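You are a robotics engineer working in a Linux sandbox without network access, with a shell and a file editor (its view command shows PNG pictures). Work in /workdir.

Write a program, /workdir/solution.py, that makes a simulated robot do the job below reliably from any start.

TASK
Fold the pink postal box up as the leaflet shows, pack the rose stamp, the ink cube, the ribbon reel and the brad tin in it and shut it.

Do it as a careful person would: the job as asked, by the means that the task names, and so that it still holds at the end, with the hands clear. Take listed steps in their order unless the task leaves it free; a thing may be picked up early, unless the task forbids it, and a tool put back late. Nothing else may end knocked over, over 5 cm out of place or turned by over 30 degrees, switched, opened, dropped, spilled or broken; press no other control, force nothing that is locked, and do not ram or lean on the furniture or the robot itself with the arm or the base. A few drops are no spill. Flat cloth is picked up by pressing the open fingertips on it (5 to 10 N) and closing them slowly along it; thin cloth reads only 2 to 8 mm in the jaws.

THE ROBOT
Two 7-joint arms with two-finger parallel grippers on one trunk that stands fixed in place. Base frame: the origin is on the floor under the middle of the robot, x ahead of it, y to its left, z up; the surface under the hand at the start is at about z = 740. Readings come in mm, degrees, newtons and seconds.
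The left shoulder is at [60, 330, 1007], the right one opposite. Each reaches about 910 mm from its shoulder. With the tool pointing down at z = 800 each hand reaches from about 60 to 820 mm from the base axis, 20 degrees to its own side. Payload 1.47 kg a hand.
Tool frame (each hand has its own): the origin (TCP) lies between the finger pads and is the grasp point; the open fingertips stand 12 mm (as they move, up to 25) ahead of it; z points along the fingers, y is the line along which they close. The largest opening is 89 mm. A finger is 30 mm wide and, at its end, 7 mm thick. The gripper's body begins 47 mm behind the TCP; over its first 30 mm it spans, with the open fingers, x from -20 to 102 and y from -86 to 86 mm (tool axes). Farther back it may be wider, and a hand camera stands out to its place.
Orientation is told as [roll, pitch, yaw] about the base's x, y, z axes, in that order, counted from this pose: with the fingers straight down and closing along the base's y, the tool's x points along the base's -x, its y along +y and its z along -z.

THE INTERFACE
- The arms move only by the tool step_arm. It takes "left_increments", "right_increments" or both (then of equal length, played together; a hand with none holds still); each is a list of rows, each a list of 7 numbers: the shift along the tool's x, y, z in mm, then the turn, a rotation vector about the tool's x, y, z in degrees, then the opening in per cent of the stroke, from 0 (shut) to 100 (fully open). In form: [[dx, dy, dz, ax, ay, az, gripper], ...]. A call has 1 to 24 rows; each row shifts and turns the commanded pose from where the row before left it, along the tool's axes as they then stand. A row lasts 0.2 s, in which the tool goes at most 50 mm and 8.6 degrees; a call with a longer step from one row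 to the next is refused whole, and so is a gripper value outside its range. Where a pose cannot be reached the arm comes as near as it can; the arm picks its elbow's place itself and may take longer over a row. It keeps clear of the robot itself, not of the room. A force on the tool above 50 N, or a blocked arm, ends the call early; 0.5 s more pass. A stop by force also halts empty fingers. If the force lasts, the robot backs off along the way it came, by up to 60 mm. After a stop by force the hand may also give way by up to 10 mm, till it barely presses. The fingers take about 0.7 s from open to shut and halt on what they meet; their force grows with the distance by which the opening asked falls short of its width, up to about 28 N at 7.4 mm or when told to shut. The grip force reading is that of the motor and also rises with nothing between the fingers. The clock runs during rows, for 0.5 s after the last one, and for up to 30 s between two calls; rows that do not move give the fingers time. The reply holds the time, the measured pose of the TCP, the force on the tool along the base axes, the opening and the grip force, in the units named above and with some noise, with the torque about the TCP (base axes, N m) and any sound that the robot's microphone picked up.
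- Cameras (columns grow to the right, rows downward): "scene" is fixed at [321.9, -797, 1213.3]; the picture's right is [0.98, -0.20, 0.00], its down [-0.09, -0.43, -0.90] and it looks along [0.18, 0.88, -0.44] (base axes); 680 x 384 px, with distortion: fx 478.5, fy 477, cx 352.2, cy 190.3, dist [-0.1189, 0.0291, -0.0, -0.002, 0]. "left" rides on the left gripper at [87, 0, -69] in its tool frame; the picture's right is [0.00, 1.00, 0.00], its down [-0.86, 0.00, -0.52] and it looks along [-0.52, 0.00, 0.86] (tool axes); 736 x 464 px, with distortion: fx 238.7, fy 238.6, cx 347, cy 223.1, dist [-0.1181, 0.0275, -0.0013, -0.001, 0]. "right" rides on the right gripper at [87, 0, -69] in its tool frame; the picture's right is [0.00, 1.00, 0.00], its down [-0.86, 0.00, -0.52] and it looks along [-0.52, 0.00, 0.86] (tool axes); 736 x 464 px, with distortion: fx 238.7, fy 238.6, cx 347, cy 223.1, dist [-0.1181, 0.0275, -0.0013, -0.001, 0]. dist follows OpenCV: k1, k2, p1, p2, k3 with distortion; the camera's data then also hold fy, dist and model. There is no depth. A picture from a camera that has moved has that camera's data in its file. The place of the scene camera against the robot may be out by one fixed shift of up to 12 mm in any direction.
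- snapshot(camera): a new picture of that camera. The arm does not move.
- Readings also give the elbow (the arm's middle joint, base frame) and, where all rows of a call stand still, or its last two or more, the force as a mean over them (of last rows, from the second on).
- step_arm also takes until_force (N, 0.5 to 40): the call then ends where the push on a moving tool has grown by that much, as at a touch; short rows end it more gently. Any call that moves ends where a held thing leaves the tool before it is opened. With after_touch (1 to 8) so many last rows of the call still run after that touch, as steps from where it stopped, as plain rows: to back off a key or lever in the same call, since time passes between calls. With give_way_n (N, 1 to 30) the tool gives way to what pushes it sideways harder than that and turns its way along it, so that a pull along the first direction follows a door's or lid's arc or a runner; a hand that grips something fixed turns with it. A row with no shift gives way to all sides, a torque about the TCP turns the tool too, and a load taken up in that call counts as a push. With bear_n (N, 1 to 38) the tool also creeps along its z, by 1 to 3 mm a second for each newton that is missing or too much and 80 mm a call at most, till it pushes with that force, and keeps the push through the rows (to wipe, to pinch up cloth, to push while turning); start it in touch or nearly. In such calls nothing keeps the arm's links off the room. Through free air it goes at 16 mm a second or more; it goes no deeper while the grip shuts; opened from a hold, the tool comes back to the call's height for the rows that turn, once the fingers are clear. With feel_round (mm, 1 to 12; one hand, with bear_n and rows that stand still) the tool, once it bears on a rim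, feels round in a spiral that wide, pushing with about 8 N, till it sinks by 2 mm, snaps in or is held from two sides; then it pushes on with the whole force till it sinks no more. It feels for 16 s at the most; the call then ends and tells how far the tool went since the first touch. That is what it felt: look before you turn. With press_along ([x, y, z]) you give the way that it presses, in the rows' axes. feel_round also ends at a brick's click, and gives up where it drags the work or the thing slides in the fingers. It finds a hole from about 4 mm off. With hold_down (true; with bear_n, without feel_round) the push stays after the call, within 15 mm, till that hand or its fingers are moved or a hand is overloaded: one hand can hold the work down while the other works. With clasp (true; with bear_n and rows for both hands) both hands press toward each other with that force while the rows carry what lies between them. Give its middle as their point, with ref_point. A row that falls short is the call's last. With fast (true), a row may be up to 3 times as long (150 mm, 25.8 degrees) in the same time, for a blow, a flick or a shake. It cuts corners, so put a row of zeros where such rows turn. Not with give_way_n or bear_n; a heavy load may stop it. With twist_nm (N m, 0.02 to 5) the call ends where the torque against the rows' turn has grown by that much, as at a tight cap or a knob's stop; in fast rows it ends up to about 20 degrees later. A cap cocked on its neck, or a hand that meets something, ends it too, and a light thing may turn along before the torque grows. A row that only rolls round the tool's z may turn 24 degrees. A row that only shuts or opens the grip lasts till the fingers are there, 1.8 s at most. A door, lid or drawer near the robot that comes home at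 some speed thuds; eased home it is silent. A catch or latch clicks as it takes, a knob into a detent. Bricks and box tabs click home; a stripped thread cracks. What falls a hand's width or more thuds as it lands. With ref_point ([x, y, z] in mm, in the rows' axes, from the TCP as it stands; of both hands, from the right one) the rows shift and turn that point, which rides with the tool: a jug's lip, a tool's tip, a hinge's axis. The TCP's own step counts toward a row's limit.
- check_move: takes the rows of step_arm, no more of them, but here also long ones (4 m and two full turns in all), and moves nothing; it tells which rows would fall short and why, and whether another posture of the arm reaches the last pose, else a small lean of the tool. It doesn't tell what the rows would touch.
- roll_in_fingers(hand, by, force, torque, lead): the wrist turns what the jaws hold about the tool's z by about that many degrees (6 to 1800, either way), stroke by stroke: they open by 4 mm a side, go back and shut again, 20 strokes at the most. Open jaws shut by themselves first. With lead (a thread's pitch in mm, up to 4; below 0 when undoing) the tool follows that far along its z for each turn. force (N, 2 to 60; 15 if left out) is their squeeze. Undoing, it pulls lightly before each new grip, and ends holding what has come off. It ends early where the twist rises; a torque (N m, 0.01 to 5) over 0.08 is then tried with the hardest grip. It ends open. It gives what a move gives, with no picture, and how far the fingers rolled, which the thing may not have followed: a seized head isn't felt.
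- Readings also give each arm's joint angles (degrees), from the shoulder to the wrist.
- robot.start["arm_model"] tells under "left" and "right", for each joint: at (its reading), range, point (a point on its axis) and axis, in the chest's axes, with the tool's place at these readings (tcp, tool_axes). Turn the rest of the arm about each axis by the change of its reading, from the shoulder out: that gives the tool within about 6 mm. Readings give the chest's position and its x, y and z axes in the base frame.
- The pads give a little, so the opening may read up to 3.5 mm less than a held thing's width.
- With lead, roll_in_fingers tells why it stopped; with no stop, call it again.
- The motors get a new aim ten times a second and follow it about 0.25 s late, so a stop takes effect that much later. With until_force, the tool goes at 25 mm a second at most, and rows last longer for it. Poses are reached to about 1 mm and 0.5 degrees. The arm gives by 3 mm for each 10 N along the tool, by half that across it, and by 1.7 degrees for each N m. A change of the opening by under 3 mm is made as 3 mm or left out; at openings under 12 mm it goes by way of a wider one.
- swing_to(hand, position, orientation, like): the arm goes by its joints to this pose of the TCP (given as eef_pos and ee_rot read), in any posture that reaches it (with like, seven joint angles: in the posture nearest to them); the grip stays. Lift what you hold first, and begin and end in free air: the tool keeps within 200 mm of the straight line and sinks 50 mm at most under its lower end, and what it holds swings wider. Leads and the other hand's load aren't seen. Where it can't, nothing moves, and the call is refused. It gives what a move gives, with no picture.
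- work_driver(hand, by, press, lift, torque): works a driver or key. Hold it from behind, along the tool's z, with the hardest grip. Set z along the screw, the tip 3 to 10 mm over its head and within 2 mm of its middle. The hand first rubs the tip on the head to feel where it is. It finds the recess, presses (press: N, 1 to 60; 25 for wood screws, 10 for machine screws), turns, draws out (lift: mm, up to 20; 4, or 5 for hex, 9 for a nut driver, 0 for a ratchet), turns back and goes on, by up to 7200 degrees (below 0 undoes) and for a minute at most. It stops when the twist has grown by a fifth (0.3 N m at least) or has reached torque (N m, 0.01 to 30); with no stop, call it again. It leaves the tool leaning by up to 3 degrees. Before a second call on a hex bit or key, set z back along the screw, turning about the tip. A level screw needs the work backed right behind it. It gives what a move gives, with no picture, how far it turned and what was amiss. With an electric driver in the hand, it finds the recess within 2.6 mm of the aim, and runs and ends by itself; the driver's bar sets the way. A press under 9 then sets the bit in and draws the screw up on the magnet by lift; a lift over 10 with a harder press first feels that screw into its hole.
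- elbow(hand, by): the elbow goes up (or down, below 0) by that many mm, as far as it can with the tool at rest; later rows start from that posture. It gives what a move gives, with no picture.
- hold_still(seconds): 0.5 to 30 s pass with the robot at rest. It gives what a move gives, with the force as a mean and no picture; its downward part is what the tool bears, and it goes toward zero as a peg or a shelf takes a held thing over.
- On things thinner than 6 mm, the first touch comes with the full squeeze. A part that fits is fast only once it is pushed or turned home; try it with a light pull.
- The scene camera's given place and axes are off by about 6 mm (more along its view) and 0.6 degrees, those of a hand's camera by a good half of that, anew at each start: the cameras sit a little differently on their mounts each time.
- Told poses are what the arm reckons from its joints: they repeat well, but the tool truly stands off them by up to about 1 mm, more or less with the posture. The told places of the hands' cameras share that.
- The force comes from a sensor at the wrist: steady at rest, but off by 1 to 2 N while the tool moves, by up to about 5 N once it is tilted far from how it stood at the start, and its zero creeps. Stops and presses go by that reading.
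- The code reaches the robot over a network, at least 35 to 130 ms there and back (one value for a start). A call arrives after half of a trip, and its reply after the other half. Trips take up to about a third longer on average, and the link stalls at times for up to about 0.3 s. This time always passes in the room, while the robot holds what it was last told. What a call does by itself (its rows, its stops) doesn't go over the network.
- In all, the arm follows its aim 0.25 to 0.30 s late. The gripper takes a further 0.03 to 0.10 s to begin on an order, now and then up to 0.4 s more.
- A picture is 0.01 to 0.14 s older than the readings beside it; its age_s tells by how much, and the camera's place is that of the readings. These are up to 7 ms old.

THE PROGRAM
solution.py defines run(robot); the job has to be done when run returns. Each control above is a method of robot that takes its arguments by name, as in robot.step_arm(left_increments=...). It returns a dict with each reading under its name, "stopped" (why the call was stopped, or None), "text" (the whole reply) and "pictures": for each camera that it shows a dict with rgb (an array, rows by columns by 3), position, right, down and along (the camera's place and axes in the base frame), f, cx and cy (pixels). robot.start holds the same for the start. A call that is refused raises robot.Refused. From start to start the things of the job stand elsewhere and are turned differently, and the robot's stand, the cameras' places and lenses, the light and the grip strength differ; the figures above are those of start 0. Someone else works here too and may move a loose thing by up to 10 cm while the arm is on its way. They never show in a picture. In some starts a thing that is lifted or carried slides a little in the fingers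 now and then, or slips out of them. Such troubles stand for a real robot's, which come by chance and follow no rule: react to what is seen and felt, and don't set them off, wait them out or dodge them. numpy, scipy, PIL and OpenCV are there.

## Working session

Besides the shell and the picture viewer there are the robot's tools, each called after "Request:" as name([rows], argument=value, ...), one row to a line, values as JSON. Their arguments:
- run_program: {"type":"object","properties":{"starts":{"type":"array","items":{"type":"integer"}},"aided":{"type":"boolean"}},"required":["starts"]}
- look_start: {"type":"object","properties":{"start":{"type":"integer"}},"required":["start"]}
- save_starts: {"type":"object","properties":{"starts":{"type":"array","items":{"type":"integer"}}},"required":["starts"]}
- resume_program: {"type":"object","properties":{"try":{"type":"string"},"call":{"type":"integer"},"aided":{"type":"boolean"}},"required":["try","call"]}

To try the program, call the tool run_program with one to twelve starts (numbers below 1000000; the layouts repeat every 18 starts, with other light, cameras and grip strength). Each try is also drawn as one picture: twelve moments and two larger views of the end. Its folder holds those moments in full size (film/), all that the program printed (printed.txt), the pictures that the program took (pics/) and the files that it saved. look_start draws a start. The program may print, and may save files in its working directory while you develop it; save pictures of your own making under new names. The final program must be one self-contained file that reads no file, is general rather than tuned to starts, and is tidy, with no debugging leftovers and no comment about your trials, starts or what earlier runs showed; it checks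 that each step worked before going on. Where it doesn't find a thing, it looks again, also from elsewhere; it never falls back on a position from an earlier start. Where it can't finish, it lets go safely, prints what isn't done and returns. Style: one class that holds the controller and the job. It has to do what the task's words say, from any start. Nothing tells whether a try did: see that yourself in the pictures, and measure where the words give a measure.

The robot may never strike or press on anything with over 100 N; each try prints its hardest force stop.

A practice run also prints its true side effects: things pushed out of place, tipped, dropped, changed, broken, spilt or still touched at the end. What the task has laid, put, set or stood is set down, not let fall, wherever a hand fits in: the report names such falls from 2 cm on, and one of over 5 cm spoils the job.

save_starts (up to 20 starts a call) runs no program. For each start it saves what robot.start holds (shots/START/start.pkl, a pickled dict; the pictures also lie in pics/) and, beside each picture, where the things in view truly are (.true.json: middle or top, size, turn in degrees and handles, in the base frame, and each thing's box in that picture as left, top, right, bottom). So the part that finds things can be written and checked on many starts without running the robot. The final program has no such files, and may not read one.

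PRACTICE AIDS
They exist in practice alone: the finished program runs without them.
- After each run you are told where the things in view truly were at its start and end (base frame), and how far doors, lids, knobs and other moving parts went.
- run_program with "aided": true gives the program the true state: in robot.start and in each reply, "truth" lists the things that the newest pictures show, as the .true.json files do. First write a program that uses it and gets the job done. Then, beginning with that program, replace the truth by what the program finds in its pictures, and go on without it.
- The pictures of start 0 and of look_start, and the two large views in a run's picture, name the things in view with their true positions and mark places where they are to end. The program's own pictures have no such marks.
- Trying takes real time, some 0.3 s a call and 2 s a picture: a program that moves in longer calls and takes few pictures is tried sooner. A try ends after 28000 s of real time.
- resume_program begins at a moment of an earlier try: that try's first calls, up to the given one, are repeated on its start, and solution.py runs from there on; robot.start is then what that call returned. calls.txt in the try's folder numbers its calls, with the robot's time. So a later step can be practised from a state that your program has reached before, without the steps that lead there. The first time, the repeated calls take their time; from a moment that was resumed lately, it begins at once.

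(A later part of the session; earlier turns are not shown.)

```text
truly, at the start (base frame, mm): pink postal box middle [385.0, -8.0, 741.0], turned 162.0 degrees; rose stamp middle [630.0, 85.0, 750.0], turned 173.0 degrees; pink postal box inside top [385.0, -9.0, 743.0], turned 162.0 degrees; ink cube middle [618.0, 10.0, 750.0], turned 97.0 degrees; ribbon reel middle [620.0, -51.0, 750.0], turned -3.0 degrees; brad tin middle [607.0, -281.0, 750.0], turned -19.0 degrees; pink postal box wall top middle [428.0, 122.0, 741.0], turned to -0.0 degrees (shut 90.0, open 0.0); pink postal box inner wall middle [437.0, 149.0, 741.0], turned to -0.0 degrees (shut 90.0, open 0.0); pink postal box front wall middle [419.0, 94.0, 741.0], turned to -0.0 degrees (shut 90.0, open 0.0); pink postal box left front ear middle [521.0, 61.0, 741.0], turned to -0.0 degrees (shut 90.0, open 0.0); pink postal box left lid wing middle [411.0, -240.0, 741.0], turned to 0.0 degrees (shut 90.0, open 0.0); pink postal box right front ear middle [317.0, 128.0, 741.0], turned to -0.0 degrees (shut 90.0, open 0.0); pink postal box left side middle [487.0, -41.0, 741.0], turned to -0.0 degrees (shut 90.0, open 0.0); pink postal box left back ear middle [454.0, -142.0, 741.0], turned to 0.0 degrees (shut 90.0, open 0.0); pink postal box right side middle [284.0, 26.0, 741.0], turned to -0.0 degrees (shut 90.0, open 0.0); pink postal box lid middle [320.0, -206.0, 741.0], turned to -0.0 degrees (shut 90.0, open 0.0)
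truly, at the end (base frame, mm): pink postal box middle [410.0, 32.0, 741.0], turned 177.0 degrees; pink postal box wall top middle [414.0, 110.0, 793.0], turned to 87.0 degrees (shut 90.0, open 0.0); pink postal box front wall middle [415.0, 113.0, 767.0], turned to 89.5 degrees (shut 90.0, open 0.0); pink postal box back wall middle [405.0, -51.0, 767.0], turned to 87.5 degrees (shut 90.0, open 0.0); pink postal box lid flap middle [414.0, 102.0, 771.0], turned to 87.2 degrees (shut 90.0, open 0.0); pink postal box inner wall middle [414.0, 106.0, 768.0], turned to 92.2 degrees (shut 90.0, open 0.0); pink postal box lid middle [409.0, 24.0, 792.0], turned to 92.5 degrees (shut 90.0, open 0.0); pink postal box left lid wing middle [487.0, 23.0, 773.0], turned to 89.5 degrees (shut 90.0, open 0.0); pink postal box left side middle [491.0, 27.0, 767.0], turned to 91.3 degrees (shut 90.0, open 0.0); pink postal box right lid wing middle [333.0, 32.0, 773.0], turned to 89.5 degrees (shut 90.0, open 0.0); pink postal box right side middle [329.0, 36.0, 767.0], turned to 91.3 degrees (shut 90.0, open 0.0); feed table middle [454.0, 430.0, 765.0], turned -90.0 degrees; crank middle [349.0, 465.0, 750.0], turned 0.0 degrees; bridge plate middle [554.0, 460.0, 755.0], turned -90.0 degrees; postal box leaflet middle [798.0, -15.0, 873.0], turned -93.0 degrees; feed table middle [454.0, 560.0, 765.0], turned -90.0 degrees
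truly, parts that move: pink postal box wall top turns from 90 (shut) to 0 (open) degrees: -0 at the start, -0 to 94.4 on the way, 87 at the end; pink postal box inner wall turns from 90 (shut) to 0 (open) degrees: -0 at the start, -0 to 139 on the way, 92.2 at the end; pink postal box front wall turns from 90 (shut) to 0 (open) degrees: -0 at the start, -0.2 to 90.5 on the way, 89.5 at the end; pink postal box left front ear turns from 90 (shut) to 0 (open) degrees: -0 at the start, -74.7 to 155.8 on the way, 89.6 at the end; pink postal box left lid wing turns from 90 (shut) to 0 (open) degrees: 0 at the start, -0.2 to 155.5 on the way, 89.5 at the end; pink postal box right front ear turns from 90 (shut) to 0 (open) degrees: -0 at the start, -71.9 to 158.1 on the way, 89.6 at the end; pink postal box left side turns from 90 (shut) to 0 (open) degrees: -0 at the start, -0 to 159.8 on the way, 91.3 at the end; pink postal box left back ear turns from 90 (shut) to 0 (open) degrees: 0 at the start, -74.7 to 156.7 on the way, 89.5 at the end
The box is folded, packed and shut.

start 119: the program ran to its end; ended at 769 s after 465 calls; force stops 0; side effects: none; picture: runs/085_start119/film.png
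truly, at the start (base frame, mm): pink postal box middle [495.0, 111.0, 741.0], turned 161.0 degrees; rose stamp middle [694.0, 225.0, 750.0], turned 69.0 degrees; pink postal box inside top [495.0, 110.0, 743.0], turned 161.0 degrees; ink cube middle [672.0, 132.0, 750.0], turned -109.0 degrees; ribbon reel middle [656.0, -81.0, 750.0], turned -6.0 degrees; brad tin middle [582.0, -296.0, 750.0], turned -64.0 degrees; pink postal box right front ear middle [430.0, 248.0, 741.0], turned to -0.0 degrees (shut 90.0, open 0.0); pink postal box right side middle [394.0, 147.0, 741.0], turned to -0.0 degrees (shut 90.0, open 0.0); pink postal box front wall middle [531.0, 213.0, 741.0], turned to -0.0 degrees (shut 90.0, open 0.0); pink postal box wall top middle [540.0, 240.0, 741.0], turned to -0.0 degrees (shut 90.0, open 0.0); pink postal box inner wall middle [549.0, 267.0, 741.0], turned to -0.0 degrees (shut 90.0, open 0.0); pink postal box lid flap middle [394.0, -178.0, 741.0], turned to 0.0 degrees (shut 90.0, open 0.0); pink postal box right back ear middle [359.0, 46.0, 741.0], turned to 0.0 degrees (shut 90.0, open 0.0); feed table middle [504.0, 430.0, 765.0], turned -90.0 degrees; pink postal box lid middle [426.0, -86.0, 741.0], turned to 0.0 degrees (shut 90.0, open 0.0); pink postal box left lid wing middle [517.0, -121.0, 741.0], turned to 0.0 degrees (shut 90.0, open 0.0)
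truly, at the end (base frame, mm): pink postal box middle [415.0, 16.0, 741.0], turned 176.0 degrees; pink postal box wall top middle [420.0, 94.0, 793.0], turned to 88.7 degrees (shut 90.0, open 0.0); pink postal box front wall middle [421.0, 97.0, 767.0], turned to 89.4 degrees (shut 90.0, open 0.0); pink postal box lid flap middle [420.0, 86.0, 771.0], turned to 87.2 degrees (shut 90.0, open 0.0); pink postal box inner wall middle [420.0, 90.0, 767.0], turned to 90.5 degrees (shut 90.0, open 0.0); pink postal box back wall middle [410.0, -67.0, 767.0], turned to 87.5 degrees (shut 90.0, open 0.0); pink postal box lid middle [415.0, 8.0, 792.0], turned to 92.5 degrees (shut 90.0, open 0.0); pink postal box left lid wing middle [491.0, 7.0, 773.0], turned to 91.5 degrees (shut 90.0, open 0.0); pink postal box left side middle [496.0, 10.0, 767.0], turned to 91.3 degrees (shut 90.0, open 0.0); pink postal box right lid wing middle [339.0, 17.0, 773.0], turned to 92.2 degrees (shut 90.0, open 0.0); pink postal box right side middle [335.0, 21.0, 767.0], turned to 91.2 degrees (shut 90.0, open 0.0); feed table middle [504.0, 430.0, 765.0], turned -90.0 degrees; crank middle [399.0, 465.0, 750.0], turned 0.0 degrees; bridge plate middle [604.0, 460.0, 755.0], turned -90.0 degrees; postal box leaflet middle [813.0, -45.0, 873.0], turned -91.0 degrees; feed table middle [504.0, 560.0, 765.0], turned -90.0 degrees
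truly, parts that move: pink postal box right front ear turns from 90 (shut) to 0 (open) degrees: -0 at the start, -68.2 to 158 on the way, 89.6 at the end; pink postal box right side turns from 90 (shut) to 0 (open) degrees: -0 at the start, -0 to 157.7 on the way, 91.2 at the end; pink postal box front wall turns from 90 (shut) to 0 (open) degrees: -0 at the start, -0.2 to 90.6 on the way, 89.4 at the end; pink postal box wall top turns from 90 (shut) to 0 (open) degrees: -0 at the start, -0 to 94.8 on the way, 88.7 at the end; pink postal box inner wall turns from 90 (shut) to 0 (open) degrees: -0 at the start, -0 to 138.2 on the way, 90.5 at the end; pink postal box lid flap turns from 90 (shut) to 0 (open) degrees: 0 at the start, -47.7 to 113.5 on the way, 87.2 at the end; pink postal box right back ear turns from 90 (shut) to 0 (open) degrees: 0 at the start, -68.2 to 157.3 on the way, 89.5 at the end; pink postal box lid turns from 90 (shut) to 0 (open) degrees: 0 at the start, -3.8 to 92.5 on the way, 92.5 at the end
The box is folded, packed and shut.
```

```bash
cd /workdir; ls; wc -l src/*.py solution.py; ls runs | tail -15
```

```text
dev
pics
runs
shots
solution.py
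src
start0
   142 src/a_head.py
   266 src/b_motion.py
   264 src/c_vision.py
    78 src/d_table.py
   260 src/e_setup.py
   484 src/f_fold.py
  1494 solution.py
  2988 total
084_start2
084_start3
084_start38
084_start6
084_start9
085_start110
085_start111
085_start112
085_start113
085_start114
085_start115
085_start116
085_start117
085_start118
085_start119
```

```bash
cd /workdir; cat src/a_head.py src/b_motion.py
```

```text
"""Folds the pink postal box, packs the four things in it and shuts it.

Lengths are in mm, angles in degrees, forces in N. Most moves are laid out in the box
frame: its origin is on the table under the middle of the box's floor, x points away
from the robot, y toward the front wall and z up. Where the lid lies to the robot's left,
that frame is a mirror image and the two hands swap their parts.
"""
import re
from collections import namedtuple
from contextlib import suppress
from itertools import product

import cv2
import numpy as np
from scipy import ndimage
from scipy.spatial import cKDTree
from scipy.spatial.transform import Rotation

X, Y, Z = np.eye(3)
HANDS = ('left', 'right')
SIGN = {'left': 1, 'right': -1, 'far': 1, 'near': -1, 'front': 1, 'back': -1}
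TABLE = 740.0
STROKE = 88.7
TOOL_DOWN = np.diag([-1.0, 1.0, -1.0])
REST_JOINTS = [31, -37, -34, 133, -20, 80, 8]
JOINT_STIFFNESS = np.array([1700, 1100, 760, 850, 420, 600, 600]) * 1000.0

# Where the left hand looks from: x, y, height over the table and yaw.
SURVEY = [(390, 170, 324, 0), (470, 190, 294, 90), (590, 150, 294, 180), (480, 130, 214, 180)]
WIDER_SURVEY = [(540, 350, 294, 180), (420, 380, 324, 90), (340, 190, 324, 90)]

# The room on the table that folding takes, as x and y ranges. The blank fills the first four.
WORK_ROOM = np.array([(-135, 145, -140, 140), (-124, 124, -290, 0), (-76, 76, -332, 0),
                      (-82, 82, 0, 192), (0, 50, 0, 232), (0, 172, -70, -15), (-42, 42, -460, 0)])

Pose = namedtuple('Pose', 'position axes gap')

# `height` and `part` tell how high and how large the part is that shows the thing's colour.
Thing = namedtuple('Thing', 'length width round height part radius berth')
THINGS = {
    'rose stamp': Thing(50, 36, False, 17, 1, 31, (-33, -35)),
    'ink cube': Thing(35, 35, False, 17, 1, 25, (33, -36)),
    'ribbon reel': Thing(50, 50, True, 16, .92, 25, (-33, 30)),
    'brad tin': Thing(44, 44, True, 20, .8, 22, (34, 28)),
}


def vec(*values):
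    return np.array(values, float)


def unit(v):
    return v / np.linalg.norm(v, axis=-1, keepdims=True)


def cos_sin(angle):
    return np.cos(np.radians(angle)), np.sin(np.radians(angle))


def turn(axis, angle):
    return Rotation.from_rotvec(np.multiply(axis, np.radians(angle))).as_matrix()


def wrap(angle, period=360):
    return (angle + period / 2) % period - period / 2


def sweep(start, end, step):
    """Even steps of at most `step` from `start` (left out) to `end`."""
    return np.linspace(start, end, int(np.ceil(abs(end - start) / step)) + 1)[1:]


def tool(yaw=0, lean=(0, 0)):
    """The axes of a tool that is turned by `yaw` and whose wrist then leans toward x and y."""
    return turn((-lean[1], lean[0], 0), 1) @ turn(Z, yaw) @ TOOL_DOWN


def tool_along(x, z):
    return np.stack([x, np.cross(z, x), z], 1)


def bearings(hand, axes):
    """The yaw and lean of base-frame tool axes, the yaw within the range of that wrist."""
    wrist = -axes[:, 2]
    lean = wrist[:2] / (np.hypot(*wrist[:2]) + 1e-9) * np.degrees(np.arccos(min(wrist[2], 1)))
    upright = TOOL_DOWN @ tool(0, lean).T @ axes @ TOOL_DOWN
    yaw, middle = np.degrees(np.arctan2(upright[1, 0], upright[0, 0])), 145 * SIGN[hand]
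    return vec(middle + wrap(yaw - middle), *lean)


def tip_lead(gap):
    """How far the fingertips stand ahead of the TCP."""
    return np.interp(gap / STROKE, [0, .25, .5, .75, 1], [24.5, 25.3, 23.8, 19.6, 12.2])


def hand_blocks(gap):
    """The hand as blocks in its tool frame: x range, half width along y and z range."""
    return [(-15, 15, gap / 2 + 12, -16, tip_lead(gap)), (-15, 15, gap / 2 + 21, -35, -16),
            (-20, 20, 48 + .4 * gap, -75, -35), (-35, 35, 50, -250, -45),
            (20, 102, 20, -98, -55), (-57, -35, 25, -115, -80)]


def lid_frame(back, lid=0):
    """The lid's crease, the way along the lid and its inner normal at these fold angles."""
    c, s = cos_sin(back)
    crease = vec(0, -81.5 - 51.1 * c, 1.5 + 51.1 * s)
    c, s = cos_sin(back + lid)
    return crease, vec(0, -c, s), vec(0, s, c)


def cut_pattern():
    """The blank's panels as name: (parent, point on its crease, way out, flat outline)."""
    def both(half):
        return half + [(-x, y) for x, y in half[::-1]]

    panels = {
        'floor': (None, None, None, both([(81.5, -81.5), (81.5, 81.5)])),
        'front': ('floor', (0, 81.5), Y, both([(81.5, 81.5), (81.5, 132.6)])),
        'rim': ('front', (0, 132.6), Y, both([(78.6, 132.6), (78.6, 139.4)])),
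        'inner': ('rim', (0, 139.4), Y, both([(78.6, 139.4), (76.1, 188.1)])),
        'back': ('floor', (0, -81.5), -Y, both([(81.5, -132.6), (81.5, -81.5)])),
        'lid': ('back', (0, -132.6), -Y, both([(77, -285.5), (77, -132.6)])),
        'flap': ('lid', (0, -285.5), -Y, both([(61, -328.9), (73, -285.5)])),
    }
    wall = [(81.5, -78.3), (132.5, -78.3), (132.5, 78.3), (81.5, 78.3)]
    ear = [(84, 78.3), (130.5, 78.3), (130.5, 117.5), (120.6, 137.6), (84, 137.6)]
    wing = [(77, -137.6), (77, -280), (120, -262.8), (120, -186), (114, -174),
            (107.5, -162.6), (98, -149.6), (88, -141.4)]
    for side in ('near', 'far'):
        sx = SIGN[side]
        panels[side] = ('floor', (81.5 * sx, 0), X * sx, [(x * sx, y) for x, y in wall])
        panels[f'{side} wing'] = ('lid', (77 * sx, 0), X * sx, [(x * sx, y) for x, y in wing])
        for end in ('back', 'front'):
            sy = SIGN[end]
            outline = [(x * sx, y * sy) for x, y in ear]
            panels[f'{side} {end} ear'] = (side, (0, 78.3 * sy), Y * sy, outline)
    return panels


PANELS = cut_pattern()


class BoxPacker:
    """The controller and the job."""

    def __init__(self, robot):
        self.robot = robot
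        self.now = robot.start
        self.arm_model = robot.start['arm_model']
        self.told = {hand: self.pose(hand) for hand in HANDS}
        self.tare = {hand: np.zeros(3) for hand in HANDS}
        self.sounds = ''
        self.holding = None
        self.carrying = self.way_back = None
        self.blocked = []
        self.front_hand, self.back_hand = HANDS
        self.mirror = 1
        self.set_place((0, 0, 0))
        self.angles = dict.fromkeys(PANELS, 0.0)
        self.loose = []
        self.placed = False
        self.tray_place = None
        self.edges = {name: self.panel_edges(name) for name in PANELS}
        self.mounts = {hand: np.zeros(6) for hand in HANDS}
        self.whites = {}
        self.things = {}
        self.clutter = np.zeros((0, 3))
        self.table_edge = None

    # ------------------------------------------------------------------ poses and forces

    def pose(self, hand):
        turned = Rotation.from_euler('xyz', self.now[f'{hand}_ee_rot'], degrees=True).as_matrix()
        return Pose(vec(*self.now[f'{hand}_eef_pos']), turned @ TOOL_DOWN,
                    self.now[f'{hand}_grip_width'])

    def at(self, point, axes, gap=0, offset=(0, 0, 0)):
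        """The pose that puts the fingertips' middle, or a point at `offset` from it in tool
        axes, at a point of the box frame."""
        tcp = point - axes @ (offset + Z * tip_lead(gap))
        return Pose(self.to_base(tcp), self.axes @ axes * (1, self.mirror, 1), gap)

    def tip(self, hand, offset=(0, 0, 0)):
        position, axes, gap = self.pose(hand)
        return self.to_box(position + axes * (1, self.mirror, 1) @ (offset + Z * tip_lead(gap)))

    def force(self, hand):
        return (self.now[f'{hand}_wrist_force'] - self.tare[hand]) @ self.axes

    def give(self, hand, force):
        """How far the arm gives, in the base frame, under a force on its fingertips."""
        model, (position, axes, _) = self.arm_model[hand], self.pose(hand)
        frame, origin = np.transpose(self.now['chest axes']), vec(*self.now['chest position'])
        levers = []
        for axis, point, zero, angle in zip(model['axis'], model['point'], model['at'],
                                            self.now[f'{hand}_joint angles']):
            axis, point = frame @ axis, frame @ point + origin
            bend = turn(axis, angle - zero)
            frame, origin = bend @ frame, bend @ (origin - point) + point
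            levers.append(np.cross(axis, position + 24 * axes[:, 2] - point))
        compliance = np.transpose(levers) / JOINT_STIFFNESS @ levers + .14 * np.eye(3)
        return compliance @ self.axes @ force

    def loaded(self, hand, pose, force):
        """The aim that brings the hand to `pose` against this force on it."""
        return pose._replace(position=pose.position - self.give(hand, force))

    def bearing(self, hand, force):
        """The aim at which a hand that rests on something feels this force."""
        return self.loaded(hand, self.told[hand], force - self.force(hand))

    def shifted(self, hand, shift):
        return self.told[hand]._replace(position=self.told[hand].position + self.axes @ shift)

    # ------------------------------------------------------------------ moving

    @staticmethod
    def divide(start, path, step):
        """Fills in poses so that no step of the path is too long for one row."""
        poses = []
        for end in path:
            shift = end.position - start.position
            spin = Rotation.from_matrix(start.axes.T @ end.axes).as_rotvec(degrees=True)
            count = int(max(np.linalg.norm(shift) / step, np.linalg.norm(spin) / 8.2) - 1e-6) + 1
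            poses += [Pose(start.position + shift * part, start.axes @ turn(spin, part), end.gap)
                      for part in np.arange(1, count + 1) / count]
            start = end
        return poses

    @staticmethod
    def increments(start, path):
        rows = []
        for end in path:
            shift = (end.position - start.position) @ start.axes
            spin = Rotation.from_matrix(start.axes.T @ end.axes).as_rotvec(degrees=True)
            rows.append(np.r_[shift, spin, np.clip(100 * end.gap / STROKE, 0, 100)].tolist())
            start = end
        return rows

    def take(self, reply):
        self.now = reply
        self.sounds += str(reply.get('heard', ''))
        return reply['stopped']

    def sync(self, *hands):
        for hand in hands:
            self.told[hand] = self.pose(hand)._replace(gap=self.told[hand].gap)

    def move(self, paths, step=45, **options):
        """Plays a path of poses with each given hand. Returns whether a touch ended it.

        Card that slides off a finger stops a call like a dropped thing does. The paths
        then go on, and a hand that was pressing presses again.
        """
        restarts = 0
        while paths:
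            paths = {hand: self.divide(self.told[hand], path, step) for hand, path in paths.items()}
            count = min(24, max(map(len, paths.values())))
            rows = {}
            for hand, path in paths.items():
                part = (path + path[-1:] * count)[:count]
                rows[f'{hand}_increments'] = self.increments(self.told[hand], part)
            stopped = self.take(self.robot.step_arm(**rows, **options))
            self.told.update({hand: path[:count][-1] for hand, path in paths.items()})
            if not stopped:
                self.check_arrival(*paths)
                paths = {hand: path[count:] for hand, path in paths.items() if path[count:]}
                continue
            aims, restarts = dict(self.told), restarts + 1
            self.sync(*HANDS)
            touched = 'as much as was asked' in stopped
            if not touched and (self.carrying or restarts > 5 or 'left the tool' not in stopped):
                raise RuntimeError(stopped)
            for hand in set(HANDS) - set(paths):
                if np.linalg.norm(aims[hand].position - self.told[hand].position) > 2:
                    self.go(hand, aims[hand])
            if touched:
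                return True
            row = int(re.search(r'row (\d+)', stopped)[1])
            paths = {hand: path[row - 1:] or path[-1:] for hand, path in paths.items()}
        return False

    def check_arrival(self, *hands):
        for hand in hands:
            aim, pose = self.told[hand], self.pose(hand)
            miss = pose.position - aim.position - self.give(hand, self.force(hand))
            askew = np.degrees(Rotation.from_matrix(aim.axes.T @ pose.axes).magnitude())
            if np.linalg.norm(miss) > 12 or askew > 8:
                self.sync(hand)
                raise RuntimeError(f'the {hand} hand fell short of its aim')

    def go(self, hand, *path, **options):
        return self.move({hand: path}, **options)

    def wait(self, seconds):
        self.take(self.robot.hold_still(seconds=seconds))

    def grip(self, hand, gap):
        """Sets the jaws and returns the opening that they reach."""
        self.go(hand, *[self.told[hand]._replace(gap=gap)] * 3)
        return self.pose(hand).gap

    def settle(self, hand):
        """With the hand in free air, takes its measured pose and force as the new zero."""
        self.go(hand, self.told[hand])
        self.sync(hand)
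        self.tare[hand] = vec(*self.now[f'{hand}_wrist_force'])

    def lower(self, hand, pose, force=4):
        """Brings a hand down to a pose with care for what may be in its way."""
        if self.go(hand, pose, step=5, until_force=force):
            raise RuntimeError(f'something is in the way of the {hand} hand')

    # ------------------------------------------------------------------ keeping clear

    def obstacles(self, without=None):
        """The tops of all that stands on the table, as base-frame points."""
        tops = [self.clutter]
        for name, (axes, shift) in self.panel_frames().items():
            rim = self.edges[name][2]
            flat = np.concatenate([rim, *((rim[::3] - rim.mean(0)) * part + rim.mean(0)
                                          for part in (.25, .5, .75))])
            points = flat @ axes.T + shift
            tops.append(self.to_base(points[points[:, 2] > 6]))
        for name, (x, y, _) in self.things.items():
            if name != without:
                ring = np.transpose([*cos_sin(np.arange(0, 360, 15)), np.zeros(24)])
                tops += [ring * THINGS[name].radius * part + (x, y, TABLE + 24) for part in (.4, .95)]
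        return np.concatenate(tops)

    @staticmethod
    def clearance(pose, tops):
        """How far the hand in this pose stays from posts that reach up to these points."""
        tops, least = tops[(abs(tops[:, :2] - pose.position[:2]) < 200).all(1)], 50
        for x0, x1, y, z0, z1 in hand_blocks(pose.gap):
            middle, half = vec(x0 + x1, 0, z0 + z1) / 2, vec(x1 - x0, 2 * y, z1 - z0) / 2
            level = (pose.position + pose.axes @ middle)[2]
            local = (np.minimum(tops, (np.inf, np.inf, level)) - pose.position) @ pose.axes
            least = (abs(local - middle) - half).max(1).min(initial=least)
        return least

    def reaches(self, hand, pose):
        """Whether the arm's length and its wrist's turn suffice for a pose."""
        shoulder = vec(60, 330 * SIGN[hand], 0) + self.now['chest position']
        arm = pose.position - 247 * pose.axes[:, 2] - shoulder
        along = arm @ pose.axes[:, 2]
        length = np.hypot(along, np.sqrt(arm @ arm - along ** 2) - 76)
        yaw = SIGN[hand] * bearings(hand, pose.axes)[0]
        heading = SIGN[hand] * np.degrees(np.arctan2(arm[1], arm[0]))
        return length < 632 and -20 < yaw < 310 and abs(yaw - heading - 180) < 150

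    def route(self, hand, goal, height):
        """The way to `goal` that crosses over as low as is safe, with the fingertips at
        `height` at least, and that turns the tool the way its wrist allows."""
        start, tops = self.told[hand], self.obstacles(self.carrying)
        for level in np.arange(height, 290, 20) + TABLE + 24:
            ends = [np.r_[pose.position[:2], max(pose.position[2], level), bearings(hand, pose.axes)]
                    for pose in (start, goal)]
            change = ends[1] - ends[0]
            count = max(np.linalg.norm(change[:3]) / 44, np.linalg.norm(change[3:]) / 7.5)
            poses = [Pose(stage[:3], tool(stage[3], stage[4:]), goal.gap)
                     for stage in np.linspace(*ends, int(count) + 2)]
            if all(self.clearance(pose, tops) > 14 for pose in poses):
                break
        return [poses[0]._replace(gap=start.gap), *poses[1:], goal]

    def travel(self, goals, height=75):
        """Takes hands through free air to their goals, and keeps their elbows high."""
        for hand in goals:
            if self.wound_up(hand) and not self.carrying:
                self.park(hand)
        self.move({hand: self.route(hand, goal, height) for hand, goal in goals.items()})
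        for hand in goals:
            if self.now[f'{hand}_elbow'][2] < TABLE + 380:
                self.take(self.robot.elbow(hand=hand, by=150))
        self.move({hand: [goal] for hand, goal in goals.items()})
        self.sync(*goals)
        self.tare.update({hand: vec(*self.now[f'{hand}_wrist_force']) for hand in goals})

    @staticmethod
    def rest_pose(hand):
        return Pose(vec(380, 400 * SIGN[hand], TABLE + 290), tool(180), 0)

    def wound_up(self, hand):
        """Whether an arm has drifted into a posture in which its shoulder runs out of turn."""
        joints = self.now[f'{hand}_joint angles']
        return not -40 < joints[0] < 130 or abs(joints[2]) > 110

    def unwind(self, hand):
        with suppress(self.robot.Refused):
            self.take(self.robot.swing_to(hand=hand, position=self.rest_pose(hand).position.tolist(),
                                          orientation=[0, 0, 180], like=REST_JOINTS))
            self.sync(hand)

    def park(self, hand):
        """Takes a hand out of the other one's way."""
        pose, wound_up = self.rest_pose(hand), self.wound_up(hand)
        if np.linalg.norm(self.told[hand].position - pose.position) > 10:
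            self.go(hand, *self.route(hand, pose, 75))
        if wound_up or self.wound_up(hand):
            self.unwind(hand)

    def withdraw(self, hand, distance):
        """Draws a hand back along its fingers."""
        pose = self.pose(hand)._replace(gap=self.told[hand].gap)
        self.go(hand, *(pose._replace(position=pose.position - far * pose.axes[:, 2])
                        for far in (3, 12, distance)), step=30)
```

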